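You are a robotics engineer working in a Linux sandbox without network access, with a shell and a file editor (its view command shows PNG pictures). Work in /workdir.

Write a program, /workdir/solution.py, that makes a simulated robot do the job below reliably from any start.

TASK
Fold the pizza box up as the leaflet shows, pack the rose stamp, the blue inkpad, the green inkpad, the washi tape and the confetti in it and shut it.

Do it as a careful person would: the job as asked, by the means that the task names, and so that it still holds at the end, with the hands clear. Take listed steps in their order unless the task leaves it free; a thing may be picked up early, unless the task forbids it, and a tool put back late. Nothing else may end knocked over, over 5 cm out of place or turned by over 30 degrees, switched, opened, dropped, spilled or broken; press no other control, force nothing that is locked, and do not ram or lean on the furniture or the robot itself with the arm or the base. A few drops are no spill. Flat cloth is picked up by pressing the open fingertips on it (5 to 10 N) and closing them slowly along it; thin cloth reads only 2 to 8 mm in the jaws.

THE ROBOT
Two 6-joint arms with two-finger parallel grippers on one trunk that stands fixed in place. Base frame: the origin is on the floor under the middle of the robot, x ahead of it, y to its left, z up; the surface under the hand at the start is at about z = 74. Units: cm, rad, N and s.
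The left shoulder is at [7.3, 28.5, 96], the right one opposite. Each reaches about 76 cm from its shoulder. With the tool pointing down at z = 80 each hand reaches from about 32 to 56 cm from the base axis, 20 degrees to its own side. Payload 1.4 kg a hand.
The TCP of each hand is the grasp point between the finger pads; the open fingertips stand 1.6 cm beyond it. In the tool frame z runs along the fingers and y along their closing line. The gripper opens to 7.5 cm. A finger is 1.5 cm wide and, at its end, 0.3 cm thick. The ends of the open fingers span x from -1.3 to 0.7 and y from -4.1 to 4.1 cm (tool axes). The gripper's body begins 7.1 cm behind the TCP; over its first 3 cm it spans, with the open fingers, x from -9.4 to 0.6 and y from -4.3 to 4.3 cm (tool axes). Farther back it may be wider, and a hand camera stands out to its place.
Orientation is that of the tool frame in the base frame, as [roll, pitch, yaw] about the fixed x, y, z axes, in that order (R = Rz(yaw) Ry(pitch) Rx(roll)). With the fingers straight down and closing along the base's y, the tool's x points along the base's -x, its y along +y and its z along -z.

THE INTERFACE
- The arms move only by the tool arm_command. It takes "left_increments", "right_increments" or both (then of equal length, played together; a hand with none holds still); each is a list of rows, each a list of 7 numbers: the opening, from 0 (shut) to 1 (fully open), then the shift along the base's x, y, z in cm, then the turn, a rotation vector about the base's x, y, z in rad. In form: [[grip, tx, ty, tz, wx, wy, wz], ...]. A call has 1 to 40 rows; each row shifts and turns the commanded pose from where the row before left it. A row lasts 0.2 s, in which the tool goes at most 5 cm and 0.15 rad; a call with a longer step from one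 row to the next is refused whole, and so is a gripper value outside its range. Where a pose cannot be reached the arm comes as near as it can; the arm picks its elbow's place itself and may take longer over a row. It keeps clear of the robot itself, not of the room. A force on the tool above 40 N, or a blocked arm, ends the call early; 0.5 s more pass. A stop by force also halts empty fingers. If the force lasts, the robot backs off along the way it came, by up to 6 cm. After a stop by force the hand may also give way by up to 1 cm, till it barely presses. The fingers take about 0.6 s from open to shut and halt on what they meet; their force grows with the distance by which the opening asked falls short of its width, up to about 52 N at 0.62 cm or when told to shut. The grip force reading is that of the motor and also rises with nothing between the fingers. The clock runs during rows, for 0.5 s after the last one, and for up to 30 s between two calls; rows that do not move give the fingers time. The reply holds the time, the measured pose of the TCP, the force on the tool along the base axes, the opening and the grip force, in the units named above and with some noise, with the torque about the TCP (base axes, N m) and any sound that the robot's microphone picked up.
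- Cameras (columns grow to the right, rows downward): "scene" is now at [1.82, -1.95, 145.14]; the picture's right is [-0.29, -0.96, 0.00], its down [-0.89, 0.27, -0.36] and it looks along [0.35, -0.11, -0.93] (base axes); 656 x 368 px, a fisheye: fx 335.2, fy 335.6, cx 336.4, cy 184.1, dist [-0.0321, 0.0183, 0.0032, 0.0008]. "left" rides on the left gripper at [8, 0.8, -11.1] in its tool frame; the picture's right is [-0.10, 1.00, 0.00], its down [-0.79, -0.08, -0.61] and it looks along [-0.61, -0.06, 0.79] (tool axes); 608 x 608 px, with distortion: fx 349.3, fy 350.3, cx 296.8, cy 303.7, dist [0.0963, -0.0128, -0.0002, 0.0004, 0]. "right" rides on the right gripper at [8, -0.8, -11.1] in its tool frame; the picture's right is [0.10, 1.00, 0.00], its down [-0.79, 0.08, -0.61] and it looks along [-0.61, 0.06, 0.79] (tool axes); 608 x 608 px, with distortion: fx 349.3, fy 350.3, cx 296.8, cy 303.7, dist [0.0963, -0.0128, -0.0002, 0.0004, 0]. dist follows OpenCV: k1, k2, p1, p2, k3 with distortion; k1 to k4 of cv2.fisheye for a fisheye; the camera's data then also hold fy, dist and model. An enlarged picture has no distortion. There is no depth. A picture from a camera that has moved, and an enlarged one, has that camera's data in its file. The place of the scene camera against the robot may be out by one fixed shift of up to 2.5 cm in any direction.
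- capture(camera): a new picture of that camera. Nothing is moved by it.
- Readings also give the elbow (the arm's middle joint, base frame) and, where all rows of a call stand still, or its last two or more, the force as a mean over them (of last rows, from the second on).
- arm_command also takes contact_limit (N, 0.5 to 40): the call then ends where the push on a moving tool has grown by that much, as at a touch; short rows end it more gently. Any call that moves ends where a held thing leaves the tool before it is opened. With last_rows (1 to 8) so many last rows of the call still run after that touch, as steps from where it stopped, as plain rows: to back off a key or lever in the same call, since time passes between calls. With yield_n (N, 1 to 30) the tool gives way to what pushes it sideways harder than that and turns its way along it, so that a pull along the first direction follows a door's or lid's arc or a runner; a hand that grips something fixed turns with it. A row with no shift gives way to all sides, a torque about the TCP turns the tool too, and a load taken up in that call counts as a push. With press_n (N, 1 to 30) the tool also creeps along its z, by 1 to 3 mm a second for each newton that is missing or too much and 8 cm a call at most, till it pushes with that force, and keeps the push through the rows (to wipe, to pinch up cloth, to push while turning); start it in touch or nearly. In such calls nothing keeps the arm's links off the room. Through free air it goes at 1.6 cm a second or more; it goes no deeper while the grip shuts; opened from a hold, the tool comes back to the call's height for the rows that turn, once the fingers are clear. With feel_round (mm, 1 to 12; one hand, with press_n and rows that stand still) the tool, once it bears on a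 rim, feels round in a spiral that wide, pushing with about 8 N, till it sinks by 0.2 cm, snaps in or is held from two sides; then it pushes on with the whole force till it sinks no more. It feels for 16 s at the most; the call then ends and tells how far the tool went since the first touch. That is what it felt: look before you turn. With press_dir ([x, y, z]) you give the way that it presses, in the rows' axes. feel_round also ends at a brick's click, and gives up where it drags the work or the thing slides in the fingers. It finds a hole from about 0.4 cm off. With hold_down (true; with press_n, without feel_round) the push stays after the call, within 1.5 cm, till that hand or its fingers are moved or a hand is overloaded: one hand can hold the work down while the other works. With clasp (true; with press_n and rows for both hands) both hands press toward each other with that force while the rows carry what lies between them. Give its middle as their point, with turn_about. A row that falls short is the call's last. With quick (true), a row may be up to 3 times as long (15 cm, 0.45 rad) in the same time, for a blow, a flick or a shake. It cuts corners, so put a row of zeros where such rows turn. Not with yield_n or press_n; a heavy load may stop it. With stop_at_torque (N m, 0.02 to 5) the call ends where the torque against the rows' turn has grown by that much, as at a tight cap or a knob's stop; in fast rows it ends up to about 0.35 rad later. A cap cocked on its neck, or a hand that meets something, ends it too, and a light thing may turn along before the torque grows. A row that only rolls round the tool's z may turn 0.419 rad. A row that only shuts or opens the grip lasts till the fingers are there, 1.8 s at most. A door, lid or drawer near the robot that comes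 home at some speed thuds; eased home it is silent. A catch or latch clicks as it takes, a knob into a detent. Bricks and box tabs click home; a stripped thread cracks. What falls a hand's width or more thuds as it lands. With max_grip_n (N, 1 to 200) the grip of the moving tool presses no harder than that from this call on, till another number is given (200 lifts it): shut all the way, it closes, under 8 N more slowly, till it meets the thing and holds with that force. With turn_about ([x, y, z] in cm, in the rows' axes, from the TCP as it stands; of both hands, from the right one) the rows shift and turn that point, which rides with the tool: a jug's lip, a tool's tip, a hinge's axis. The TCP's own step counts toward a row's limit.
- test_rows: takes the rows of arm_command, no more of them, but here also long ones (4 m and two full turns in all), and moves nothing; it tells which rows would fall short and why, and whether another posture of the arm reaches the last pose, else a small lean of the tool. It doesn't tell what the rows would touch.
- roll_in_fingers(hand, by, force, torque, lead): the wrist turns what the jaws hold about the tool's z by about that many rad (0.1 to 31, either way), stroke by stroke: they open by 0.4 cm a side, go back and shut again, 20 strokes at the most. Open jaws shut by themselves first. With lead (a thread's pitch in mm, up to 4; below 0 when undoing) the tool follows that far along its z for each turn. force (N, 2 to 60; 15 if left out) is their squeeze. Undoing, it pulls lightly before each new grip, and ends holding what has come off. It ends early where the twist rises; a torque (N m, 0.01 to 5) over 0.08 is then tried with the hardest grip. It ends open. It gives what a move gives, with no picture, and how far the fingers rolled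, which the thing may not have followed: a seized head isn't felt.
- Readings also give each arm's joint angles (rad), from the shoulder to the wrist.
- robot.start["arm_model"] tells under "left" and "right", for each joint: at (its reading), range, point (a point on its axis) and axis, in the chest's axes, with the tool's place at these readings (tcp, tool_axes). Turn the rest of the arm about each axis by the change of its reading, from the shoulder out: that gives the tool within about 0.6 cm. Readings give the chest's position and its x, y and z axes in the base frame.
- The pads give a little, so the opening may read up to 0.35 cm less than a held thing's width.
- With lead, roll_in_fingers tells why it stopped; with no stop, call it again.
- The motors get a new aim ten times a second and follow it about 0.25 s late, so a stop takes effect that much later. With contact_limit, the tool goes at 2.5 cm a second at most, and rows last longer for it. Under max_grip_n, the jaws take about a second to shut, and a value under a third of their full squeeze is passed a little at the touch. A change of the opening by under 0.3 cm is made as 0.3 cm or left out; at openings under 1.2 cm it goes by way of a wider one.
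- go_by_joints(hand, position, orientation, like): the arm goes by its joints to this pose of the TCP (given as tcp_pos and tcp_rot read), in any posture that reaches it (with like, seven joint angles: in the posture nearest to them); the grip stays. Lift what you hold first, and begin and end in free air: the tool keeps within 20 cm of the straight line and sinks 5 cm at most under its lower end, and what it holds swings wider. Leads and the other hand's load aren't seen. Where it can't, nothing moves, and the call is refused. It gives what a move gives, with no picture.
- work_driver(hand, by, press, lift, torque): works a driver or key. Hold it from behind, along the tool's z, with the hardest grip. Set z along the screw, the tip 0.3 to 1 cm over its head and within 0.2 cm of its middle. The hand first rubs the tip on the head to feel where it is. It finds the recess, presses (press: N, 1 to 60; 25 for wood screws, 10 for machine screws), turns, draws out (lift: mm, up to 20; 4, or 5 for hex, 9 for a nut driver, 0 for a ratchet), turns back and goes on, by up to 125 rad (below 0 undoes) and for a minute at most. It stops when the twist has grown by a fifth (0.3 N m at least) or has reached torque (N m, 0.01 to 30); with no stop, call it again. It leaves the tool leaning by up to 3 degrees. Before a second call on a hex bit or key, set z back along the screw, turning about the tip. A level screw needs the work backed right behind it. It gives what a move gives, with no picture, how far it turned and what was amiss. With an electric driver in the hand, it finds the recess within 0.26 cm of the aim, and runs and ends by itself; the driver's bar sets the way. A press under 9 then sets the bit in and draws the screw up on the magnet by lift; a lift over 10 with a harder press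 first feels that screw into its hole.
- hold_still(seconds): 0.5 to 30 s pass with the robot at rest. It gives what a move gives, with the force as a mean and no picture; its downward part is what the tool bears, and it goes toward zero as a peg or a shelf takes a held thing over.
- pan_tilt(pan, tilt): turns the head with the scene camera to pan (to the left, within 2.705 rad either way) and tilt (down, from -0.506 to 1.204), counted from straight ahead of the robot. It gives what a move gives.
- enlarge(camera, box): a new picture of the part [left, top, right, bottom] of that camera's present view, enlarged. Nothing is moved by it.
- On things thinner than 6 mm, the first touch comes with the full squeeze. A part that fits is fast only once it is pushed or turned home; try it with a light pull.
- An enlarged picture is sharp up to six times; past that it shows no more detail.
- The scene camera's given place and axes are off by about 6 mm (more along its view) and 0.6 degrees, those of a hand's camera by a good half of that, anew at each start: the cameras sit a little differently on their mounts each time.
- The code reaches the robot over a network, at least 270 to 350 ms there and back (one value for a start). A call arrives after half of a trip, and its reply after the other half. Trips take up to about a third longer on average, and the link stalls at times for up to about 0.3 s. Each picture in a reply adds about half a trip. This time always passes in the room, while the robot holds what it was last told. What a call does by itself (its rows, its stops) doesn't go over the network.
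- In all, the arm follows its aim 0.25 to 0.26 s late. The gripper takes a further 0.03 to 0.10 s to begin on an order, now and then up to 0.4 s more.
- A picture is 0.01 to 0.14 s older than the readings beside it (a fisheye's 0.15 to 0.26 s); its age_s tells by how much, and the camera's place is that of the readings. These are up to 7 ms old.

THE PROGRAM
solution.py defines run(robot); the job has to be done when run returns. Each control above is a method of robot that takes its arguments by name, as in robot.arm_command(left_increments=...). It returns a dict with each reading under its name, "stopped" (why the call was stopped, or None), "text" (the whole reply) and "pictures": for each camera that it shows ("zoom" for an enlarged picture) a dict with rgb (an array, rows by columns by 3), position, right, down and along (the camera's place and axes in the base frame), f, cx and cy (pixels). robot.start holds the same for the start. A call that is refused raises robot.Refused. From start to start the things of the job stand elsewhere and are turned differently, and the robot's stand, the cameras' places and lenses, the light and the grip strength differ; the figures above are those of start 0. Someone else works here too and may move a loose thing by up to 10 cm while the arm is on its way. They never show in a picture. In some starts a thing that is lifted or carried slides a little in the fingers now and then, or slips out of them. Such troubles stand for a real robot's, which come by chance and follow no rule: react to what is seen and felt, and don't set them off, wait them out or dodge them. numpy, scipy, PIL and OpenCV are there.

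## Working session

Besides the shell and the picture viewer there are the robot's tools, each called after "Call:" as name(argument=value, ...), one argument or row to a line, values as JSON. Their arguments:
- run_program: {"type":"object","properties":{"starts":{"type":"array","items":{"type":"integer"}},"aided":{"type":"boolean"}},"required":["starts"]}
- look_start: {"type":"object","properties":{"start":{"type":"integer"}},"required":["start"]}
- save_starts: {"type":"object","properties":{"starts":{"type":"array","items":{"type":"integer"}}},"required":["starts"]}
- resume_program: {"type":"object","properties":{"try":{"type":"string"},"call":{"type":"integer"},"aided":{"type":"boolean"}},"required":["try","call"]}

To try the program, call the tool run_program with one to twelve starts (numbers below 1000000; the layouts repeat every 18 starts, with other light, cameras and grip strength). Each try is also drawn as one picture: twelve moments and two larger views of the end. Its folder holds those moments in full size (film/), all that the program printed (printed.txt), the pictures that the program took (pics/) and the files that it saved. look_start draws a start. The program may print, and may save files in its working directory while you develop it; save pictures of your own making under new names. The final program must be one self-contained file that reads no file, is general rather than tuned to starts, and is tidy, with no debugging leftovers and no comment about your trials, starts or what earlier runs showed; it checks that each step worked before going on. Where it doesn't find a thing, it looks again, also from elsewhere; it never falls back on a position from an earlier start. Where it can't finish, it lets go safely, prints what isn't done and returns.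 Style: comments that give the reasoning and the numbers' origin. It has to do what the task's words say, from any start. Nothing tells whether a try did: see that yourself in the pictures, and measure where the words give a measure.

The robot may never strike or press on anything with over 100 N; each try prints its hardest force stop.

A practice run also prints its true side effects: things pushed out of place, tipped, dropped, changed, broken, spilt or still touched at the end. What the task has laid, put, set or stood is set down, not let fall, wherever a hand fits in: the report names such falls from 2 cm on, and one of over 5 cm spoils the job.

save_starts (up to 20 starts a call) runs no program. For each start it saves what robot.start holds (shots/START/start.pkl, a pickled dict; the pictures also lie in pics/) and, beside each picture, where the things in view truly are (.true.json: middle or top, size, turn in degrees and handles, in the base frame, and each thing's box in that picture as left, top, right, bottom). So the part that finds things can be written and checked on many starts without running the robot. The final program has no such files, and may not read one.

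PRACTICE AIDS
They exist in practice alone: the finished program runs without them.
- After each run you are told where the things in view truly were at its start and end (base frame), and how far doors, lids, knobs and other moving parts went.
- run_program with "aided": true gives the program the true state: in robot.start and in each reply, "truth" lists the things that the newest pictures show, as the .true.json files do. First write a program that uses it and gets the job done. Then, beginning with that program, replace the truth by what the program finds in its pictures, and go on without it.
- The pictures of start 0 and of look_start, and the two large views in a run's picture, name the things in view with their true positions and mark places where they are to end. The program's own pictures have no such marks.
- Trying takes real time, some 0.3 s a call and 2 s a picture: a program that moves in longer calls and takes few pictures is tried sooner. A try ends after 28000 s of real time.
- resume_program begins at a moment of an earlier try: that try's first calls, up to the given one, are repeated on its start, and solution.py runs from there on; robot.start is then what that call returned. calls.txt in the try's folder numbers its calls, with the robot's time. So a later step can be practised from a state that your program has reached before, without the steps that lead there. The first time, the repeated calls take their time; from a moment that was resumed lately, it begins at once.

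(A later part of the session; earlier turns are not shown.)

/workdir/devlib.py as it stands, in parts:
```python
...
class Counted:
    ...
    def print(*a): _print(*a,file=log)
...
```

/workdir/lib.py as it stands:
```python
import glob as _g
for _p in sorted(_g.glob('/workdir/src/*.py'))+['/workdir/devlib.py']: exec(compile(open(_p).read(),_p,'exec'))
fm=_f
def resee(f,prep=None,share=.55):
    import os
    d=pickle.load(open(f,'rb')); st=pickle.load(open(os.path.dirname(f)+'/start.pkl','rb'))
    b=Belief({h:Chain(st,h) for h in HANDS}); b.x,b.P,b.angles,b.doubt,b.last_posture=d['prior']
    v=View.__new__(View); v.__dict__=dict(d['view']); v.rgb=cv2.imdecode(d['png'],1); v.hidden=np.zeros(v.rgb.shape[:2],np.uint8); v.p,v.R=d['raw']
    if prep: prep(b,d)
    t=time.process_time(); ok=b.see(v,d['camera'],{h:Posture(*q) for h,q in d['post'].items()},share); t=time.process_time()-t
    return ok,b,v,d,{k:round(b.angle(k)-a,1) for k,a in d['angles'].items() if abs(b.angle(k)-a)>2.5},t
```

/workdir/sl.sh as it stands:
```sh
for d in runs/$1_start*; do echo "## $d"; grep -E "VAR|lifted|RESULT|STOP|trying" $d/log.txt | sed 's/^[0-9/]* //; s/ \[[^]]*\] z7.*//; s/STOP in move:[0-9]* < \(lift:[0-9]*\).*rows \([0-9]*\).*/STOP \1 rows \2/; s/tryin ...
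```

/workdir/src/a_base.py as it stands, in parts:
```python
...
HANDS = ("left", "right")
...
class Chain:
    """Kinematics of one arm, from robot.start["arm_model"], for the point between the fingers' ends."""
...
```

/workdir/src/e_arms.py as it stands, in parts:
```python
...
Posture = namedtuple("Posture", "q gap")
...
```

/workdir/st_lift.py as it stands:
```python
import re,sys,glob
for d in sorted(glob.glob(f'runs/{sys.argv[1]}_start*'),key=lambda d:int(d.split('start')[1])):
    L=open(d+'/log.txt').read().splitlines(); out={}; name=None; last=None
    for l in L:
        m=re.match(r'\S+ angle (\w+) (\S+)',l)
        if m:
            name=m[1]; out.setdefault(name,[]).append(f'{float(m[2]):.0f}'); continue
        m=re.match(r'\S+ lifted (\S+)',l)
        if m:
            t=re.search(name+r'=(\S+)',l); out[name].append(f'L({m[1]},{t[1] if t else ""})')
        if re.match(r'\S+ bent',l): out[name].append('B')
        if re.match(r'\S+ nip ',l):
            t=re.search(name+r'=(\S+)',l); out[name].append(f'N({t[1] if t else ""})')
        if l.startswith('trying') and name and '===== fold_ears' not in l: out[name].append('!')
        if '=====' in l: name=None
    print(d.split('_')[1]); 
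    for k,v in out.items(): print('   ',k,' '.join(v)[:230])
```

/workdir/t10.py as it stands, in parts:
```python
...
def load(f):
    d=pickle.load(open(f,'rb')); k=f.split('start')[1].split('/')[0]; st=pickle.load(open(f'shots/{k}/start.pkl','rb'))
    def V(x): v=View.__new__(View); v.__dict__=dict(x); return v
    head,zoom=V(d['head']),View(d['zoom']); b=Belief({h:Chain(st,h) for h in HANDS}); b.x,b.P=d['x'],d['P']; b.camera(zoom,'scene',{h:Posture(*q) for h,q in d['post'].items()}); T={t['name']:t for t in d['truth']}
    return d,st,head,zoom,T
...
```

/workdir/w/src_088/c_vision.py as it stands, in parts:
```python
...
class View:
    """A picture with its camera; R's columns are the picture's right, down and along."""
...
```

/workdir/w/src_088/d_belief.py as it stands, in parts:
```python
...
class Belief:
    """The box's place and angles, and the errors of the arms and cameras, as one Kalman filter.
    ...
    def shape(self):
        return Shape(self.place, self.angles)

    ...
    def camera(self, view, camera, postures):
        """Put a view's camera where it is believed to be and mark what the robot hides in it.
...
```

```bash
cd /workdir; python st_lift.py 089; bash sl.sh 091 | cut -c1-190; bash sl.sh 092 | cut -c1-190
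```

```text
start1
    sideL -0 L(4.33,0) 2 L(4.11,6) 7 L(4.46,16) 17 L(4.7,48) 22 B 65 N(138) 75 N(140) 80
    sideR 0 L(4.2,8) 8 L(4.29,14) 14 L(4.67,48) 19 B 65 N(134) 73 N(140) 79
    flap -0 L(3.76,7) 8 L(3.81,12) 12 L(3.94,47) 18 L(3.87,60) 24
    wingL 0 L(3.99,17) 17 L(3.9,59) 29 B 65 N(158) 82 N(163) 89
    wingR 0 L(3.65,8) 9 L(3.48,10) 10 L(3.89,46) 19 B 63 N(163) 85 N(166) 91
start2
    sideL 0 L(4.25,8) 8 L(4.62,48) 20 B 64 N(138) 75 N(141) 81
    sideR 0 L(4.33,8) 8 L(4.42,13) 13 ! 18 L(4.42,61) 23 B 64 N(137) 74 N(140) 80
    flap -0 L(3.7,9) 9 ! 16 L(3.85,60) 23
    wingL 0 L(3.73,16) 16 L(3.95,55) 27 B 64 N(155) 82 N(163) 90
    wingR 0 L(3.65,7) 7 L(4,44) 17 L(3.95,57) 22 B 66 N(161) 84 N(165) 90
start3
    sideL 0 L(4.29,6) 7 L(4.5,45) 18 L(4.5,60) 26 B 64 N(137) 74 N(140) 80
    sideR 0 L(4.5,7) 7 L(4.38,12) 11 ! 15 L(4.53,53) 20 B 64 N(137) 74 ! 74 N(140) 80
    flap -0 L(3.74,12) 12 L(3.98,54) 20
    wingL 0 L(3.84,14) 15 L(4.19,55) 27 ! 28 B 64 N(148) 77 N(162) 87
    wingR 0 L(3.76,6) 7 L(3.49,6) 7 L(3.76,10) 10 L(3.74,10) 11 L(3.55,13) 13 L(3.52,14) 15 L(3.6,14) 14 L(3.7,16) 16 ! 17 L(3.46,17) 16 L(3.75,17) 17 L(3.69,54) 22 B 63 N(158)
start9
    sideL -0 L(4.45,5) 4 L(4.4,5) 5 L(4.1,7) 7 L(4.35,13) 13 L(4.55,55) 23 ! 25 B 64 N(136) 74 N(140) 80
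    sideR 0 L(4.5,4) 4 L(4.15,4) 4 L(4.17,6) 6 L(4.3,12) 12 L(4.33,13) 12 L(4.45,56) 22 B 64 N(137) 74 N(142) 80
    flap -0 L(3.75,0) 1 L(3.88,1) 3 L(3.77,4) 5 L(3.65,4) 5 L(3.73,6) 7 L(3.77,6) 7 L(3.65,7) 8 L(3.5,6) 7 L(3.62,7) 8 L(3.73,8) 9 L(3.73,9) 9 L(3.58,9) 10 L(3.62,9) 9 L(3.62,9)
start12
    sideR 0 L(4.51,2) 3 L(4.33,7) 8 L(4.22,11) 11 L(4.36,13) 12 L(4.73,50) 18 ! 18 ! 27 ! 28 ! 26 B 65 N(138) 75 N(141) 80
    sideL 0 L(4.4,13) 13 L(4.69,53) 22 B 64 N(140) 76 N(143) 81
    flap -0 L(3.78,0) 0 L(3.72,3) 3 L(3.54,6) 5 L(3.54,12) 11 L(4,47) 17 L(3.7,62) 24
    wingL 0 L(4.03,17) 16 L(3.85,56) 26 B 64 N(159) 83 N(164) 90
    wingR 0 L(3.67,1) 2 L(3.85,8) 8 L(3.76,9) 10 L(3.59,11) 11 L(3.65,16) 16 L(3.96,52) 21 B 64 N(160) 84 N(167) 92
start16
    sideL -0 L(4.5,15) 15 L(4.59,56) 26 B 65 N(140) 77
    sideR 0 L(4.41,8) 8 L(4.5,18) 16 L(4.47,61) 23 B 65 N(140) 76 N(143) 81
    flap -0 L(3.78,10) 10 L(3.96,50) 20
    wingL 0 L(3.6,18) 18 B 65 N(163) 86 N(167) 92
    wingR 0 L(3.72,11) 11 L(3.93,48) 19 B 64 N(162) 85 N(164) 92
start17
    sideR 0 L(4.4,8) 8 L(4.4,18) 16 L(4.56,60) 21 ! 25 B 64 N(138) 75 N(140) 80
    sideL -0 L(4.6,14) 14 L(4.64,52) 25 B 65 N(137) 75 N(141) 81
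    flap -0 L(3.64,6) 6 L(3.6,16) 14 L(3.84,56) 21
    wingL 0 L(3.68,16) 16 L(3.92,56) 26 ! 26 B 65 N(157) 81 N(161) 88
    wingR 0 L(3.8,6) 7 L(3.84,7) 8 L(3.8,14) 15 L(3.8,49) 19 B 64 N(160) 84 N(164) 91
start18
    sideR 0 L(4.74,13) 13 ! 17 L(4.56,60) 22 B 64 N(138) 75 N(140) 79
    sideL 0 ! -0 L(4.19,9) 9 L(4.5,17) 16 L(4.65,55) 23 B 65 N(138) 75 N(141) 81
    flap -0 L(3.66,6) 7 L(3.94,45) 17 L(3.88,60) 23
    wingL 0 L(3.81,16) 16 L(3.91,57) 27 B 65 N(160) 83 N(163) 89
    wingR 0 L(3.72,7) 8 L(3.72,8) 9 L(3.66,12) 13 L(3.69,14) 15 L(3.97,46) 19 B 64 N(160) 85 N(166) 91
start23
    sideR 0 L(4.41,10) 10 L(4.69,45) 17 L(4.58,56) 23 ! 28 B 64 N(137) 74 N(142) 80
    sideL -0 L(4.34,14) 13 L(4.55,55) 24 B 64 N(139) 76 N(141) 81
    flap -0 L(3.92,8) 8 L(3.6,12) 12 L(3.92,52) 20
    wingL 0 L(3.78,18) 18 L(3.81,58) 28 B 64 N(158) 84 N(166) 91
    wingR 0 L(3.74,10) 10 L(3.46,14) 14 L(3.95,49) 19 B 64 N(164) 86
start26
start28
    sideL 0 L(4.33,14) 15 L(4.66,53) 24 B 61 N(137) 74 N(141) 80
    sideR 0 L(4.45,11) 11 L(4.51,16) 14 L(4.46,54) 20 B 65 N(138) 75 N(142) 80
    flap -0 L(3.65,5) 6 L(3.7,12) 12 L(3.91,49) 19
    wingL 0 L(3.79,14) 15 L(3.96,52) 24 B 65 N(160) 83 N(164) 90
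    wingR 0 L(3.61,8) 8 L(3.53,13) 12 L(3.52,14) 14 L(3.97,44) 17 L(3.91,53) 21 B 64 N(157) 84 N(166) 91
start32
    sideR 0 L(4.44,6) 7 L(4.38,8) 9 L(4.17,12) 11 L(4.72,50) 19 ! 28 B 64 N(137) 74 N(141) 79
    sideL -0 L(4.3,16) 16 L(4.62,53) 24 B 64 N(138) 75 N(141) 81
    flap -0 L(3.5,2) 3 L(3.5,5) 5 L(3.5,7) 7 L(3.71,8) 8 L(3.57,9) 9 L(3.88,45) 16 L(3.85,57) 21
    wingL 0 L(3.64,16) 16 L(3.78,58) 26 ! 26 B 64 N(159) 82 N(164) 89
    wingR 0 L(3.71,12) 12 L(3.85,42) 16 L(3.92,51) 20 B 64 N(164) 86 N(167) 92
## runs/091_start12

flap [10 15 16 5] | flap=0 ;; 3.7 [[0.67 0.01] [-2.28 2.25]] [1.2 2.7 17.6] | flap=8 ;;  flap=8 ;; 
flap [14 19 20 5] | flap=8 ;; 4.22 [[0.25 -0.05] [-3.05 2.59]] [0.5 4.7 21.7] | flap=54 ;;  flap=26 ;; 
wingR [14 19 20 5] | wingR=0 ;;  STOP lift:2477 rows 5 ;; stopped in row 5 (left hand): the arm was blocked; the commanded pose is now the measured one ;;  wingR=21 ;; 
sideR [10 17 19 3] | sideR=0 ;;  STOP lift:2477 rows 5 ;; stopped in row 5  41 N  ;;  sideR=0 ;; 
sideR [10 15 16 5] | sideR=0 ;;  STOP lift:2477 rows 5 ;; stopped in row 5  44 N  ;;  sideR=7 ;; 

## runs/091_start17

flap [10 15 16 5] | flap=0 ;; 3.8 [[1.08 0.01] [-1.99 2.25]] [-0.1 2 19.3] | flap=1 ;;  flap=1 ;; 
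flap [14 19 20 5] | flap=1 ;; 4.48 [[0.26 -0.08] [-3.27 2.69]] [2.1 6.4 18.8] | flap=48 ;;  flap=21 ;; 
wingR [14 19 20 5] | wingR=0 ;;  STOP lift:2477 rows 6 ;; stopped in row 6 (left hand): the arm was blocked; the commanded pose is now the measured one ;;  wingR=21 ;; 
sideR [10 17 19 3] | sideR=0 ;;  STOP lift:2477 rows 5 ;; stopped in row 5 (left hand): the arm was blocked (hand on something outside); the commanded pose is now the measured one ;;  sideR=
sideR [10 15 16 5] | sideR=0 ;; 4.56 [[1.05 -0.71] [-2.61 2]] [-3.9 4.3 26.6] | sideR=60 ;;  sideR=60 ;; 

## runs/091_start32

flap [10 17 19 3] | flap=0 ;; 4.83 [[0.47 -0.06] [-3.33 2.92]] [0 5.3 16.3] | flap=51 ;;  flap=22 ;; 
wingR [10 15 16 5] | wingR=0 ;; 3.46 [[0.78 -0.49] [-1.99 1.59]] [0 0.1 21.3] | wingR=9 ;;  wingR=8 ;; 
wingR [14 19 20 5] | wingR=8 ;; 3.99 [[0.35 -0.58] [-2.84 1.82]] [2.8 2.6 25] | wingR=49 ;;  wingR=19 ;; 
sideR [14 19 20 5] | sideR=0 ;;  STOP lift:2477 rows 5 ;; stopped in row 5  47 N  ;;  sideR=0 ;; 
sideR [10 17 19 3] | sideR=0 ;;  STOP lift:2477 rows 5 ;; stopped in row 5  42 N  ;;  sideR=14 ;; 

## runs/091_start9

flap [10 15 16 5] | flap=0 ;; 3.7 [[0.75 -0.22] [-2.24 1.96]] [2.6 2.9 16.1] | flap=6 ;;  flap=6 ;; 
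flap [14 19 20 5] | flap=6 ;; 4.15 [[0.31 -0.34] [-2.99 2.17]] [-0.4 5.9 20.8] | flap=52 ;;  flap=25 ;; 
wingR [14 19 20 5] | wingR=0 ;;  STOP lift:2477 rows 5 ;; stopped in row 5 (left hand): the arm was blocked (hand on something outside); the commanded pose is now the measured one ;;  wingR=
wingR [10 17 19 3] | wingR=15 ;;  STOP lift:2477 rows 5 ;; stopped in row 5 (left hand): the arm was blocked; the commanded pose is now the measured one ;;  wingR=22 ;; 
sideR [10 17 19 3] | sideR=0 ;; 4.35 [[1.09 -0.68] [-2.52 1.75]] [0.2 1 24.1] | sideR=2 ;;  sideR=2 ;; 
sideR [10 15 16 5] | sideR=2 ;;  STOP lift:2477 rows 5 ;; stopped in row 5 (left hand): the arm was blocked (hand on something outside); the commanded pose is now the measured one ;;  sideR=

## runs/092_start12

flap [15 19 16 4 16] | flap=0 ;; 3.81 [[0.24 0.05] [-2.77 2.38]] [1.1 5 14.3] | flap=12 ;;  flap=12 ;; 
flap [14 19 18 4 11] | flap=12 ;; 3.94 [[-0.02 0.05] [-3.12 2.48]] [3.6 5.5 17.4] | flap=54 ;;  flap=26 ;; 
wingR [14 19 18 4 11] | wingR=0 ;;  STOP in move:985 < land:1283 < lift:2468 < attempt:1518 rows 7 tip [47.03 29.91 74.18] z [-0.04 0.01 -1] F [0.0, -0.1, -0.9] q [0.12 0.79 1.64 0.74 1.57 -
wingR [15 19 16 4 16] | wingR=0 ;;  STOP lift:2477 rows 16 ;; stopped in row 16 (left hand): the arm was blocked (hand on something outside); the commanded pose is now the measured one ;;  w
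sideR [15 19 16 4 16] | sideR=0 ;;  STOP lift:2477 rows 16 ;; stopped in row 14  42 N  ;;  sideR=0 ;; 
sideR [14 19 18 4 11] | sideR=0 ;;  STOP lift:2477 rows 11 ;; stopped in row 11  51 N  ;;  sideR=6 ;; 

## runs/092_start17

flap [15 19 16 4 16] | flap=0 ;; 4 [[0.05 0.12] [-3.07 2.62]] [3.6 4.7 15.7] | flap=41 ;;  flap=17 ;; 
flap [14 19 18 4 11] | flap=17 ;; 3.84 [[-0.06 0.07] [-3.03 2.5]] [3.6 5.5 17.8] | flap=62 ;;  flap=30 ;; 
wingR [14 19 18 4 11] | wingR=0 ;;  STOP lift:2477 rows 11 ;; stopped in row 11 (left hand): the arm was blocked (hand on something outside); the commanded pose is now the measured one ;;  w
wingR [15 19 16 4 16] | wingR=17 ;; 3.84 [[0.46 -0.22] [-2.57 2.13]] [4.9 0.8 16.8] | wingR=61 ;;  wingR=31 ;; 
sideR [15 19 16 4 16] | sideR=0 ;;  STOP lift:2477 rows 16 ;; stopped in row 16 (left hand): the arm was blocked (hand on something outside); the commanded pose is now the measured one ;;  s
sideR [14 19 18 4 11] | sideR=0 ;;  STOP lift:2477 rows 11 ;; stopped in row 11 (left hand): the arm was blocked; the commanded pose is now the measured one ;;  sideR=12 ;; 

## runs/092_start32

flap [14 19 18 4 11] | flap=0 ;; 4.2 [[0.24 -0.08] [-3.06 2.51]] [2 4.4 16.6] | flap=42 ;;  flap=16 ;; 
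flap [15 19 16 4 16] | flap=16 ;; 3.88 [[-0 -0.02] [-3.06 2.37]] [1.8 5.9 15.3] | flap=58 ;;  flap=29 ;; 
wingR [15 19 16 4 16] | wingR=0 ;; 3.74 [[0.73 -0.39] [-2.25 1.87]] [2.8 -0.5 16.9] | wingR=10 ;;  wingR=10 ;; 
wingR [14 19 18 4 11] | wingR=10 ;; 3.99 [[0.42 -0.42] [-2.75 2.01]] [5.5 0.3 18] | wingR=52 ;;  wingR=24 ;; 
sideR [14 19 18 4 11] | sideR=0 ;;  STOP lift:2477 rows 11 ;; stopped in row 11 (left hand): the arm was blocked (hand on something outside); the commanded pose is now the measured one ;;  s
sideR [15 19 16 4 16] | sideR=0 ;;  STOP lift:2477 rows 16 ;; stopped in row 16 (left hand): the arm was blocked; the commanded pose is now the measured one ;;  sideR=8 ;; 

## runs/092_start9

flap [14 19 18 4 11] | flap=0 ;; 3.5 [[-0.01 -0.25] [-2.79 1.88]] [1.1 6.7 16.9] | flap=9 ;;  flap=9 ;; 
flap [15 19 16 4 16] | flap=9 ;; 4 [[0.18 -0.16] [-2.98 2.29]] [-1.7 5.7 15.3] | flap=48 ;;  flap=20 ;; 
wingR [15 19 16 4 16] | wingR=1 ;; 3.42 [[0.65 -0.54] [-2.1 1.49]] [4.1 0.2 15] | wingR=6 ;;  wingR=6 ;; 
wingR [14 19 18 4 11] | wingR=6 ;;  STOP lift:2477 rows 11 ;; stopped in row 11 (left hand): the arm was blocked; the commanded pose is now the measured one ;;  wingR=16 ;; 
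sideR [14 19 18 4 11] | sideR=0 ;;  STOP lift:2477 rows 11 ;; stopped in row 11 (left hand): the arm was blocked (hand on something outside); the commanded pose is now the measured one ;;  s
sideR [15 19 16 4 16] | sideR=0 ;;  STOP lift:2477 rows 16 ;; stopped in row 16 (left hand): the arm was blocked; the commanded pose is now the measured one ;;  sideR=9 ;; 
```

```bash
cd /workdir; cat runs/089_start26/log.txt | cut -c1-200 | head -40; cat > t20.py <<'E'
from lib import *
import glob
for f in sorted(glob.glob('runs/089_start26/see00[0-7].pkl')):
    def prep(b,d):
        pass
    ok,b,v,d,err,t=resee(f)
    d=pickle.load(open(f,'rb')); st=pickle.load(open('runs/089_start26/start.pkl','rb'))
    b2=Belief({h:Chain(st,h) for h in HANDS}); b2.x,b2.P,b2.angles,b2.doubt,b2.last_posture=d['prior']
    v=View.__new__(View); v.__dict__=dict(d['view']); v.rgb=cv2.imdecode(d['png'],1); v.hidden=np.zeros(v.rgb.shape[:2],np.uint8); v.p,v.R=d['raw']
    put,H=b2.camera(v,d['camera'],{h:Posture(*q) for h,q in d['post'].items()})
    S=H@b2.P@H.T
    print(f,d['camera'],ok,fm(b.fit),round(t,1),np.sqrt(np.diag(S))*[1,1,1,57,57,57],np.sqrt(np.linalg.eigvalsh(S[:3,:3])), H@(b.x-b2.x))
E
python t20.py
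```

```text
0/0 ===== find_blank |  [46.4 29.1 5] z74.1
   see#4 right False [68 196 -8]  [-1.1 -0.9 -0.4]
   see#5 right False [70 196 -2]  [-1.1 -0.9 -0.4]
trying again: the right hand doesn't see the box where it should be
   see#11 right False [68 195 -8]  [-1.2 -0.9 -0.3]
   see#12 right False [70 195 -2]  [-1.2 -0.9 -0.3]
trying again: the right hand doesn't see the box where it should be
   see#18 right False [62 195 -13]  [-1.3 -0.8 -0.3]
   see#19 right False [68 194 -4]  [-1.3 -0.8 -0.3]
trying again: the right hand doesn't see the box where it should be
   see#25 right False [49 186 -24]  [-1.3 -0.8 -0.3]
   see#26 right False [70 195 -3]  [-1.3 -0.8 -0.3]
trying again: the right hand doesn't see the box where it should be
the trouble keeps coming back; not done: finding the box, the side walls, the ears, the front wall, the wings, flap and back wall, packing, shutting the lid
155/78 END |  [46.4 29.1 5] z74.1
runs/089_start26/see000.pkl scene True [265.2 316.23] 0.1 [2.31 2.35 1.62 0.68 0.68 4.04] [1.59 2.31 2.37] [ 0.26 -0.03 -0.32  0.    0.   -0.01]
runs/089_start26/see001.pkl left True [120.33 134.09] 0.1 [2.74 2.32 1.82 2.35 4.04 3.34] [1.33 2.31 3.01] [ 0.94  1.11 -0.1   0.04 -0.05  0.01]
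runs/089_start26/see002.pkl left True [133.27 154.03] 0.1 [0.28 0.22 0.15 0.57 0.63 1.45] [0.12 0.21 0.3 ] [-0.15  0.09  0.05 -0.    0.    0.  ]
runs/089_start26/see003.pkl left True [122.74 133.67] 0.1 [0.37 0.3  0.18 0.63 0.69 1.05] [0.15 0.3  0.38] [ 0.15 -0.24  0.01 -0.   -0.   -0.  ]
runs/089_start26/see004.pkl right False [67.78 195.91] 0.1 [3.22 2.89 3.55 3.62 2.98 3.54] [1.24 3.53 4.17] [0. 0. 0. 0. 0. 0.]
runs/089_start26/see005.pkl right False [70.49 195.65] 0.1 [3.79 3.52 3.56 3.62 2.98 6.94] [2.03 4.06 4.34] [0. 0. 0. 0. 0. 0.]
runs/089_start26/see006.pkl scene True [265.57 316.21] 0.1 [1.58 1.7  0.14 0.25 0.19 4.03] [0.14 1.58 1.7 ] [ 0.04 -0.19  0.01 -0.    0.   -0.  ]
runs/089_start26/see007.pkl scene True [266.24 316.21] 0.1 [1.57 1.66 0.1  0.18 0.13 4.03] [0.1  1.57 1.66] [ 0.05 -0.14 -0.   -0.    0.    0.  ]
```

```bash
cd /workdir; cat src/j_lid.py src/k_goods.py
```

```text
# ---------------------------------------------------------------- the lid

def on_lid(wall, lid, far, off=0.0):
    """In the back's section: a point this far along the lid, with the back wall and the lid at these angles."""
    return along_panels((5.14, wall), (far, lid), off=off)


def on_flap(wall, lid, flap, far, off=0.0):
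    return along_panels((5.14, wall), (13.2, lid), (far, flap), off=off)


class Closer(Folder):
    """Raises the back wall and shuts the lid."""

    NEAR_GOODS = (38.5, 6)  # the right hand reaches all over the box's bottom only up to y = 12

    # Back wall, lid and the hand's tilt, up and half way down again. The flap is folded upright at
    # first; then the hand lags behind it, which keeps it clear of the other one.
    LID_WAY = ((2, 0, 5), (12, 3, 8), (28, 5, 14), (45, 6, 20), (65, 6, 25), (85, 6, 28), (65, 6, 20), (45, 6, 10))

    def raise_back(self):
        """Carry the lid up by its flap till the back wall stands; let go, it sinks back half way.

        The lid is kept taut, or its own crease would fold instead; and the tray would rather tip
        up than let the crease break, so the right hand pins its bottom."""
        def carry(lean, wall, lid, tilt, far=2.8, gap=0.0):
            point = on_flap(wall, lid, 90 + tilt - wall - lid, far) + gap / 2 * face(90 + tilt)
            pull = 0 if gap else 1.5
            return Section(self.belief.place, "back", -1, lean).jaws(tilt, gap, inner=point, on_inner=pull * ray(wall + lid))

        def strokes(cut, depth):
            return [carry(cut.lean, *stage) for stage in self.LID_WAY[:6]]

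        pinned = self.pin("right", [(0, 0), (0, 2), (-2, 0)], (-90, -110), 15, swept([carry(30, *self.LID_WAY[5])]))
        styles = [(-1, lean, 0.0, tilt) for tilt in (-25, -15) for lean in (20, 30, 10, 38)]
        cut, depth, _ = self.take_edge("flap", strokes, styles, swept([pinned]))
        self.note("raise", LAST_EASE[0])
        for name, angle in (("back", 35), ("lid", 8), ("flap", 48)):
            self.belief.expect(name, angle, 15)
        self.move("left", *[carry(cut.lean, *stage, cut.width - depth) for stage in self.LID_WAY[:6]], step=2, hold=1)
        self.note("lid up", np.array(self.reply["left_contact_force"]))
        self.move("left", *[carry(cut.lean, *stage, cut.width - depth) for stage in self.LID_WAY[6:]], step=2)
        self.move("left", carry(cut.lean, *self.LID_WAY[-1], 3, 4.5), hold=2)
        self.move("left", carry(cut.lean, *self.LID_WAY[-1], 8, 4.5))
        self.belief.loosen(0.5, 2)
        self.park("left")
        self.take_off("right", pinned)

    def fold_back(self):
        """Raise the back wall. The flap and the wings are creased first, while the table still backs
        the lid; the flap before the wings, for the hand that lifts it would flatten them."""
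        for tries in range(6):
            if self.belief.angle("back") > 20:
                return
            self.crease("flap", 15 if tries else 18)
            for name in ("wingL", "wingR"):
                self.crease(name, 83 if tries else 87, 163)
            self.settle(*self.NEAR_GOODS)
            if self.belief.angle("flap") > 14:
                self.attempt(self.raise_back)
        raise GiveUp("the back wall doesn't come up")

    def hold_front(self):
        """The right hand, lying low, sets one finger on the front wall and the other against it.

        A push on the upright lid would tip the box about its front edge. Only an inward push
        on that wall's top resists it, and the downward one keeps the box from sliding off."""
        def pose(cut, finger, push=(0, 0)):
            return cut.jaws(-62, 1.7, inner=np.array(finger), on_inner=push)

        top = np.array([0.45, 5.33])
        cut, = self.approach("right", "front", lambda cut: [pose(cut, top)], [(1, lean) for lean in (0, 12, -12, 24)], 3)
        self.move("right", pose(cut, top + (-0.5, 0.9)), pose(cut, top + (0.1, 0.6)), step=1)
        self.move("right", pose(cut, top, (0, -5)), step=0.4, hold=2)
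        finger = cut.fingers(self.pose("right"), 1.7)[0]
        self.note("held", finger, self.reply["right_contact_force"])
        if np.abs(finger - top).max() > 0.9:
            raise Trouble("the finger missed the front wall's top")
        self.move("right", pose(cut, finger, (4, -12)), step=0.4, hold=2)
        self.note("held", cut.fingers(self.pose("right"), 1.7)[0], self.reply["right_contact_force"])
        return cut, [pose(cut, finger + off) for off in ((0, 0), (-1, 0.8), (-5, 2))]

    def behind_lid(self, wall, lid, stand_off=0.3):
        """The upper finger is at the lid's outside. Under a low lid there is room only for the shut,
        nearly level jaws; as it rises they open. They push at its far end, which takes least force,
        till it leans over the box."""
        tilt, lean, gap, far = (np.interp(wall + lid, (20, 35, 50, 70, 110, 125), values) for values in (
            (-84, -76, -66, -59, -52, -50), (42, 33, 24, 17, 15, 15), (0, 0, 2, WIDE, WIDE, WIDE),
            (12, 11.8, 11.5, 11.2, 10.3, 6.0)))
        return Section(self.belief.place, "back", -1, lean).jaws(tilt, gap, inner=on_lid(wall, lid, far, -stand_off))

    def behind_wall(self, wall, stand_off=0.3):
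        """The shut fingers are at the back wall's outside, just under the lid."""
        return Section(self.belief.place, "back", -1, 15).jaws(-58, 0, inner=along_panels((4.2, wall), off=-stand_off))

    def on_top(self, lid, force=1.5, behind=0.0, backing=0.0):
        """The upper finger presses on the lid, and the lower one backs the back wall with some force. That
        one comes down at some distance behind the wall, or it would land on the hinge."""
        return Section(self.belief.place, "back", -1, 15).span(
            on_lid(90, lid, 6.4 - 1.2 * behind, -0.3), (-0.04 - behind, 3.9),
            on_inner=force * face(90 + min(lid, 90)), on_outer=(backing, 0))

    def swing_lid(self):
        """While the right hand holds the box, the left one pushes the lid up from behind, and over
        till it bears down on the box and so holds that by itself."""
        front, way_out = self.hold_front()
        holding = self.pose("right").tip
        wall, lid = self.belief.angle("back"), self.belief.angle("lid")
        if lid < 22 or wall < 40:
            ready = self.behind_lid(wall, lid, 1.5)
            way = [self.behind_lid(max(w, wall), max(a, lid)) for w, a in ((35, 0), (47, 3), (64, 6), (80, 10), (90, 20), (90, 35))]
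        else:  # pushed on, a lid that has been folded before would put its wings down on the ears
            ready = self.behind_wall(wall, 1.5)
            way = [self.behind_wall(max(w, wall)) for w in (60, 75, 88)]
            way += [Section(self.belief.place, "back", -1, 15).jaws(-60, gap, outer=(-0.7, 5.3)) for gap in (0, WIDE)]
        way += [self.on_top(50, 1, 1.1), self.on_top(57, 1, 0.8), self.on_top(61)]
        self.travel("left", ready._replace(tip=ready.tip - 5 * ready.R[:, 2]))
        self.move("left", ready, step=2)
        for count, pose in enumerate(way):
            self.move("left", pose, step=1.7)
            self.note("swing", Section(self.belief.place, "back").fingers(self.pose("left"), self.gap["left"]), self.reply["left_contact_force"])
            if np.linalg.norm(self.pose("right").tip - holding) > 0.8:
                self.move("left", *way[count::-1], ready, step=1.7)
                self.move("right", *way_out, step=2)
                raise Trouble("the box gives way under the hand that holds it")
        self.move("right", *way_out, step=2)

    def at_front(self, x, z, push=0.0):
        """The right hand's shut fingers, at this point of the front's section."""
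        return Section(self.belief.place, "front").jaws(-48, 0, inner=np.array([x, z]), on_inner=(push, 0))

    AJAR, TUCKED = {"lid": 60, "flap": 48}, {"lid": 85, "flap": 92}

    def hold_ajar(self, lag, *states):
        """Bring the lid to 60 degrees, as the right hand sees it; beyond 69 the flap's edge no longer
        passes over the front wall. Gives the degrees by which the lid trails the soft left arm.

        The lower finger is brought up against the wall, lest the box slide once it has been seen."""
        belief = self.belief
        for _ in range(4):
            self.play({"left": self.track("left", [self.on_top(60 + lag, backing=2)], 1),
                       "right": self.track("right", [self.at_front(-5.5, 13.5)], 3)}, hold=2)
            self.trim("right")
            belief.expect("back", 89, 2)
            belief.loosen(0.3, 1)
            if not self.in_any_of(states, lambda: self.see("right", 0.38)):  # the edges inside lie in the dark
                raise Trouble("the right hand doesn't see the lid")
            short = 60 - belief.angle("lid")
            self.note("watch", lag, [self.belief.angle(n) for n in ("back", "lid", "flap")], self.belief.place, Section(belief.place, "back").fingers(self.pose("left"), self.gap["left"]))
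            if short < -15:  # it stays down by itself, so the flap is in
                break
            lag = np.clip(lag + short, -8, 25)
            if abs(short) < 3:
                break
        return lag

    def bend_flap(self, lag, more):
        """Bend the flap in with the right hand while the left one backs the box. To clear the front
        wall takes 95 degrees; it is bent only some 10 farther, or it would lose its spring."""
        wall, lid, flap = (self.belief.angle(name) for name in ("back", "lid", "flap"))

        def guide(lid, flap, push, stand_off=0.35):
            x, z = on_flap(wall, lid, flap, 3.2, -stand_off)
            return self.at_front(14.12 - x, z, push)

        self.move("right", guide(lid, flap - 8, 0, 3), guide(lid, flap, 0, 1.2), guide(lid, 62, 0.4), step=1.5)
        self.play({"left": self.track("left", [self.on_top(59 + lag, backing=2.2)], 0.3),
                   "right": self.track("right", [guide(lid + 2, 85, 1.4), guide(64, 103, 2, 0.35 - more)], 0.7)}, hold=1)
        self.note("guide", Section(self.belief.place, "front").fingers(self.pose("right"), 0)[0])

    def lower_lid(self, lag, more):
        """Lower the lid while the right hand keeps the flap's edge behind the front wall."""
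        for lid, x, z, push in ((64, 1.7, 7.5, 2.2), (69, 1.6, 6.9, 2.2), (76, 1.4, 6.4, 2.2), (82, 0.65, 6.2, 1)):
            self.play({"left": self.track("left", [self.on_top(lid + lag, backing=push)], 0.5),
                       "right": self.track("right", [self.at_front(x + more, z, push)], 0.5)}, hold=1)
            self.note("tuck", lid, Section(self.belief.place, "front").fingers(self.pose("right"), 0)[0], Section(self.belief.place, "back").fingers(self.pose("left"), self.gap["left"]))
        self.move("right", self.at_front(-2, 6.5), self.at_front(-7, 9), step=2)

    def flap_sticks_out(self):
        """Whether card hides from the head the table just ahead of the front wall, as a flap that missed would."""
        points = np.array([in_box(self.belief.place, u, -8.2) for u in np.arange(-2, 6, 0.5)])
        view = self.close_up(self.belief.shape().points())
        self.belief.camera(view, "scene", self.posture)
        x, y = np.clip(view.project(points), 0, view.size - 1).astype(int).T
        self.note("red", np.median(redness(view.rgb[y, x].astype(float))))
        return np.median(redness(view.rgb[y, x].astype(float))) > 0.3

    def press_lid(self):
        """Press the lid down till it is level with the walls. False if it stays 1.4 cm or more
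        higher under the finger, as it does with the flap's edge caught on the front wall."""
        for force in (0.5, 2, 3.5, 5, 7):
            self.move("left", self.on_top(88, force), step=0.5, hold=2)
            high = Section(self.belief.place, "back").fingers(self.pose("left"), self.gap["left"])[0][1] - 5.3
            self.note("pressed", force, high)
            if high < 0.25 or (force > 1 and high > 1.4):
                break
        return high < 1.4

    def shut_lid(self):
        """The flap must not be creased to a right angle, for only its spring against the inner wall
        keeps the lid down. It would land on the front wall, so it is tucked in on the way."""
        lid = self.belief.angle("back") + self.belief.angle("lid") - 90
        self.belief.loosen(0.7, 2)
        if lid < 66:
            self.swing_lid()
            states = [self.AJAR]
        else:
            self.hover("left", lambda: raised(self.on_top(lid, 0, 1), 6))
            self.move("left", self.on_top(lid, 0, 1), self.on_top(lid), step=1)
            self.travel("right", self.at_front(-7, 9))
            states = [self.AJAR, self.TUCKED]
        lag = 0.0
        for more in (0.1, 0.35, 0.6, 0.6):  # cm by which the finger pushes the flap farther each time
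            lag, states = self.hold_ajar(lag, *states), [self.AJAR, self.TUCKED]
            if self.belief.angle("lid") < 75:
                self.bend_flap(lag, more)
                self.lower_lid(lag, more)
                if self.flap_sticks_out():
                    continue
            if self.press_lid():
                break
        down, plane = self.on_top(90, 0), Section(self.belief.place, "back").plane
        self.move("left", *[down._replace(tip=down.tip + way @ plane) for way in np.array([(-0.7, 2), (-0.7, 6), (-6, 12)])], step=2)

    # Back wall, lid and flap: shut, and as they spring back from one stage or another of the shutting.
    LID_STATES = ((88, 92, 92), (87, 75, 92), (50, 47, 55), (50, 25, 43), (45, 3, 43), (28, 0, 43))

    def is_shut(self):
        """Look at the box, whose lid may have come to rest in any way."""
        self.inspect(*[dict(zip(("back", "lid", "flap"), state)) for state in self.LID_STATES])
        self.note("lid is", self.belief.angles[4:7])
        return self.belief.angle("back") + self.belief.angle("lid") > 174 and not self.flap_sticks_out()


# ---------------------------------------------------------------- the goods

# Sizes in cm: width, height, how far down from the top its colour reaches, and the hole of a ring.
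# Its colour is a direction from white (degrees, give or take) and a range of distances in the plane
# of log(red / green) and log(blue / green), with the table's colour taken as grey.
Good = namedtuple("Good", "name square width height coloured hole hue give strength")
GOODS = (
    Good("rose stamp", True, 4.0, 2.0, 2.0, 0.0, -59, 19, (0.1, 0.4)),
    Good("blue inkpad", True, 3.2, 1.9, 1.0, 0.0, 122, 26, (0.12, 2.0)),
    Good("green inkpad", True, 3.2, 1.9, 1.0, 0.0, -150, 22, (0.15, 2.0)),
    Good("washi tape", False, 4.2, 1.8, 1.8, 2.7, 17, 15, (0.18, 0.72)),
    Good("confetti", False, 3.6, 2.0, 0.8, 0.0, -83, 16, (0.3, 1.2)),
)
WHITE = 0.08

# Where one of the goods stands: the middle of its underside, and its turn (rad).
Sighting = namedtuple("Sighting", "foot yaw score")


def footprint(good, yaw=0.0, width=None):
    """Points round one of the goods, from its middle."""
    angles = np.arange(24) * math.pi / 12
    ring = np.c_[np.cos(angles), np.sin(angles), np.zeros(24)]
    if good.square:
        ring /= np.abs(ring).max(1, keepdims=True)
    return ring @ turn(yaw * UP).T * (width or good.width) / 2


def good_points(good, sighting):
    """Points on the top and round the waist of one of the goods."""
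    ring = sighting.foot + footprint(good, sighting.yaw)
    top = np.vstack([ring, (ring[::3] + sighting.foot) / 2, sighting.foot]) + good.height * UP
    return np.vstack([top, ring + good.height / 2 * UP])


def likeness(good, tone):
    """From 0 to 1, how much these colours, as shares of the table's, are that of one of the goods."""
    red, green, blue = np.moveaxis(np.log(tone + 0.02), -1, 0)
    tint = (red - green - WHITE + 1j * (blue - green)) * np.exp(-1j * math.radians(good.hue))
    low, high = good.strength
    margins = ((good.give - np.abs(np.angle(tint, deg=True))) / 6, (np.abs(tint) - low) / 0.05, (high - np.abs(tint)) / 0.08)
    return np.clip(0.5 + np.minimum.reduce(margins), 0, 1)


def find_good(good, view, table, shape, middle, reach, cell):
    """Look for one of the goods within some reach of a point on the level on which it may stand.

    The picture is laid flat on the level of its top. The best place is where its outline, with the
    sides that this camera sees, holds most of its colour and has least of it round about."""
    steps = np.arange(-reach - 4, reach + 4.01, cell)
    top = np.asarray(middle) + good.height * UP
    grid = top + corners(steps, steps, (0,))
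    pixels = view.project(grid).reshape(len(steps), -1, 2)
    open_to_view = (shape.hits(view.p, grid).min(1) > -0.3) & (table.lookup(table.inside, grid) > 1)
    shown = view.shows(pixels) & open_to_view.reshape(len(steps), -1)
    flat = cv2.remap(cv2.GaussianBlur(view.rgb, (0, 0), 0.8), pixels.astype(np.float32), None, cv2.INTER_LINEAR)
    like = (likeness(good, flat / table.colour(view)) * shown).astype(np.float32)
    half = int(4 / cell)

    def stencil(points):
        rays = points - view.p
        level = (view.p + rays * (top[2] - view.p[2]) / rays[:, 2:] - top)[:, 1::-1] / cell + half
        hull = cv2.convexHull(np.round(8 * level + 3.5).astype(np.int32))
        return cv2.resize(cv2.fillConvexPoly(np.zeros((16 * half + 8,) * 2, np.float32), hull, 1), (2 * half + 1,) * 2,
                          interpolation=cv2.INTER_AREA)

    def prism(yaw, width):
        ring = top + footprint(good, yaw, width)
        return stencil(np.vstack([ring, ring - good.coloured * UP]))

    def mean_in(mask):
        """What is hidden counts for nothing, but a glimpse can't stand for the whole."""
        seen = cv2.filter2D(shown.astype(np.float32), -1, mask, borderType=cv2.BORDER_CONSTANT)
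        return cv2.filter2D(like, -1, mask, borderType=cv2.BORDER_CONSTANT) / np.maximum(seen, 0.7 * mask.sum())

    best = Sighting(None, 0.0, -np.inf)
    for yaw in np.radians(np.arange(0, 90, 30 * cell)) if good.square else [0.0]:
        body = prism(yaw, good.width) - (stencil(top + footprint(good, 0, good.hole)) if good.hole else 0)
        score = (mean_in(body) - mean_in(prism(yaw, good.width + 1.4) - body))[half:-half, half:-half]
        row, column = np.unravel_index(score.argmax(), score.shape)
        if score.max() > best.score:
            best = Sighting(middle + np.array([steps[half + row], steps[half + column], 0]), yaw, float(score.max()))
    return best


class Packer(Closer):
    """Sets the goods down in the box, side by side."""

    # For each of the goods: its place (u, v), and whether the jaws close along u there. So laid out
    # they are 1 cm or more apart and from the wings and flap, and each has room for the fingers.
    BERTHS = dict(zip(GOODS, ((-0.3, 3.0, True), (-4.9, 2.5, False), (-4.9, -2.3, False), (0.6, -2.4, True), (4.8, 1.2, False))))
    CARRY = 6.8  # the walls are 5.2 cm high
    FOUND = 0.3  # the goods score 0.5 to 0.95, the pink shirt and all else under 0.25

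    def __init__(self, robot):
        super().__init__(robot)
        self.stock = {}

    def in_frame(self, points):
        """The u and v of these points."""
        return ((points - in_box(self.belief.place, 0, 0)) @ turn(self.belief.place[2] * UP))[..., :2]

    def is_inside(self, points, margin=0.0):
        """Whether all these points lie over the box's bottom, so far from its side walls and front."""
        u, v = self.in_frame(np.atleast_2d(points)).T
        return (np.abs(u) < 8.05 - margin).all() and (v > margin - 6.4).all() and (v < 7).all()

    def on_floor(self, point):
        """The point under another on the box's bottom, on the tray or on the table."""
        on_tray = self.table.lookup(self.table.free, [point])[0] < -1
        return np.array([*point[:2], TABLE + (CARD if self.is_inside(point) else TRAY_FLOOR if on_tray else 0)])

    def sight(self, good, view, near, reach):
        """Find one of the goods roughly, then to a millimetre; None if it isn't there."""
        shape = self.belief.shape()
        rough = find_good(good, view, self.table, shape, self.on_floor(near), reach, CELL)
        found = find_good(good, view, self.table, shape, self.on_floor(rough.foot), 1.2, 0.1)
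        return found if found.score > self.FOUND else None

    def take_stock(self):
        """Look from the head for all the goods, and then more closely."""
        self.inspect()
        view, middle = self.overview(), np.array([45.0, 0, TABLE])
        rough = {good: find_good(good, view, self.table, self.belief.shape(), middle, 42, CELL) for good in GOODS}
        rough = {good: found.foot for good, found in rough.items() if found.score > self.FOUND - 0.1}
        view = self.close_up(np.vstack([foot + corners((-8, 8), (-8, 8), (0,)) for foot in [middle, *rough.values()]]))
        self.belief.camera(view, "scene", self.posture)
        self.stock = {good: found for good, foot in rough.items() if (found := self.sight(good, view, foot, 1))}
        self.note("stock", *[(good.name[:5], found.foot[:2], found.score) for good, found in self.stock.items()])

    def seek(self, good):
        """The box may hide a thing from the head, so the hands look round it and into it."""
        for hand, roll in (("right", 0), ("left", 0), ("right", 70), ("left", -70), ("right", -70), ("left", 70)):
            self.look_round(hand, roll)
            view = self.picture(hand)
            self.belief.camera(view, hand, self.posture)
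            found = self.sight(good, view, in_box(self.belief.place, 0, 0), 30)
            self.park(hand)
            if found:
                self.stock[good] = found
                return
        raise Trouble(f"the {good.name} is not to be seen")

    def is_packed(self, good, margin):
        found = self.stock.get(good)
        return found is not None and self.is_inside(found.foot + footprint(good, found.yaw), margin)

    @staticmethod
    def beside(foot, heading, lean, gap, height=0.4):
        """The fingers' ends are on both sides of a thing, so far over its foot. The camera's side
        points to a heading (rad), and the hand leans that way."""
        camera = turn(heading * UP)[:, 0]
        tip = foot + (height + 0.6 * abs(sin(lean))) * UP - 0.6 * sin(lean) * camera
        return Pose(tip, axes(-cos(lean) * UP - sin(lean) * camera, camera), gap)

    def plan(self, good):
        """The hand and its lean, its heading at the pick, and its place (u, v) and heading in the box."""
        place, found = self.belief.place, self.stock[good]
        others = np.vstack([NOTHING] + [good_points(*entry) for entry in self.stock.items() if entry[0] != good])
        card = self.belief.shape().points()
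        near = np.vstack([others, card[card[:, 2] > TABLE + 1.5]])
        self.clutter = self.table.points[self.table.points[:, 2] > TABLE + 3]

        def ease(hand, foot, heading, lean, slack):
            pose = self.beside(foot, heading, lean, good.width + slack)
            return min(self.ease(hand, [pose, raised(pose, self.CARRY)]), clearance(*pose[:3], near) / 5)

        @lru_cache(maxsize=None)
        def pick(hand, lean):
            headings = found.yaw + np.radians(np.arange(0, 360, 90 if good.square else 30))
            return max((ease(hand, found.foot, heading, lean, 2), heading) for heading in headings)

        def free(spot):
            ring = in_box(place, *spot) + footprint(good, place[2], good.width + 1)
            polygon = ring[:, :2].astype(np.float32)
            return self.is_inside(ring, 0.5) and all(cv2.pointPolygonTest(polygon, tuple(p), False) < 0 for p in others[:, :2])

        *berth, along_u = self.BERTHS[good]
        spots = sorted(berth + corners(*[np.arange(-15, 16) * 0.7] * 2, (0,))[:, :2], key=lambda s: np.linalg.norm(s - berth))
        ways = ((90, -90), (0, 180))[::1 if along_u else -1]
        hands = ("right", "left") if self.belief.angle("lid") < 22 else ("right",)  # the left can't cross a raised lid
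        options = [(hand, lean, spot, math.radians(heading)) for headings in ways for spot in list(filter(free, spots))[:20] or [berth]
                   for lean in (0, -12, 12, -24, 24, -32, 32) for hand in hands for heading in headings]
        hand, lean, spot, heading = first_good(options, lambda o: min(
            pick(*o[:2])[0] / 2, ease(o[0], in_box(place, *o[2], CARD), place[2] + o[3], o[1], 0.8)), 0.04)
        self.clutter = np.vstack([self.clutter, others])
        self.note("plan", good.name, hand, lean, spot, math.degrees(heading), pick(hand, lean), LAST_EASE[0])
        return hand, lean, pick(hand, lean)[1], spot, heading

    def pick_up(self, good, hand, lean, heading):
        """Look at one of the goods from just above, feel for the level on which it stands, and lift it."""
        def pose(found, gap, height):
            spin = (found.yaw - heading + math.pi / 4) % (math.pi / 2) - math.pi / 4 if good.square else 0
            return self.beside(found.foot, heading + spin, lean, gap, height)

        def sight():
            view.p, view.R = camera
            self.belief.camera(view, hand, postures)
            found = self.sight(good, view, self.stock[good].foot, 4)
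            if found is None or np.linalg.norm(found.foot - self.stock[good].foot) > 3:
                raise Trouble(f"the {good.name} is no longer where it was")
            self.note("sight", found.foot - self.stock[good].foot, math.degrees(found.yaw), found.score)
            return found

        wide = good.width + 2
        self.travel(hand, pose(self.stock[good], WIDE, 6), squeeze=40)
        self.trim(hand)
        view = self.picture(hand)
        camera, postures = (view.p, view.R), dict(self.posture)
        found = sight()
        self.move(hand, pose(found, wide, 3.4), step=2)
        self.land(hand, pose(found, wide, 0)._replace(force=-4 * UP))
        self.move(hand, pose(found, wide, 0.5))
        found = sight()  # the same picture tells more now that its height is known
        self.move(hand, pose(found, wide, 0.4), hold=1)
        gap = self.grip(hand, 0, 15, hold=6)
        self.note("grip", gap)
        if gap < 1.5:
            raise Trouble(f"the jaws missed the {good.name}")
        self.carrying = True
        self.move(hand, pose(found, 0, 1.4), pose(found, 0, 0.4 + self.CARRY), step=2)

    def put_down(self, good, hand, lean, spot, heading):
        """Carry the thing over the walls, lower it till the bottom bears it and only then let go."""
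        def pose(gap, height):
            return self.beside(in_box(self.belief.place, *spot, CARD), self.belief.place[2] + heading, lean, gap, height)

        self.hover(hand, lambda: pose(0, 0.4 + self.CARRY), squeeze=15)
        width = self.posture[hand].gap
        if width < 1.5:
            raise Trouble(f"the {good.name} has slipped out")
        self.move(hand, pose(0, 1.6), step=1.5)
        self.move(hand, pose(0, 0.4)._replace(force=-2 * UP), step=0.4, hold=1)
        off = self.pose(hand).tip - pose(0, 0.4).tip
        self.note("down", off, width)
        if off[2] > 1.2:
            raise Trouble(f"the {good.name} has come down on something")
        self.carrying = False
        self.move(hand, pose(0, 0.3 + off[2]))
        self.move(hand, pose(width + 0.9, 0.3 + off[2]), hold=4)
        self.move(hand, pose(width + 0.9, 0.4 + self.CARRY), step=2)
        self.belief.loosen(0.3, 1)

    def pack(self):
        """Pack the goods in their order, looking each time at where they all are."""
        self.map_table()
        tries = dict.fromkeys(GOODS, 0)
        while True:
            self.take_stock()
            # One that lies in the way of a wing or the flap is moved, but that isn't worth many tries.
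            good = next((good for good in GOODS if not self.is_packed(good, 0.5 if tries[good] < 3 else -0.5)), None)
            if good is None:
                self.clutter = self.table.points
                return
            tries[good] += 1
            if tries[good] > 8:
                raise GiveUp(f"the {good.name} can't be packed")
            try:
                self.settle(*self.NEAR_GOODS)
                if good not in self.stock:
                    self.seek(good)
                hand, lean, heading, *berth = self.plan(good)
                self.pick_up(good, hand, lean, heading)
                self.put_down(good, hand, lean, *berth)
            except Trouble as trouble:
                self.carrying = False
                self.recover(trouble)
```

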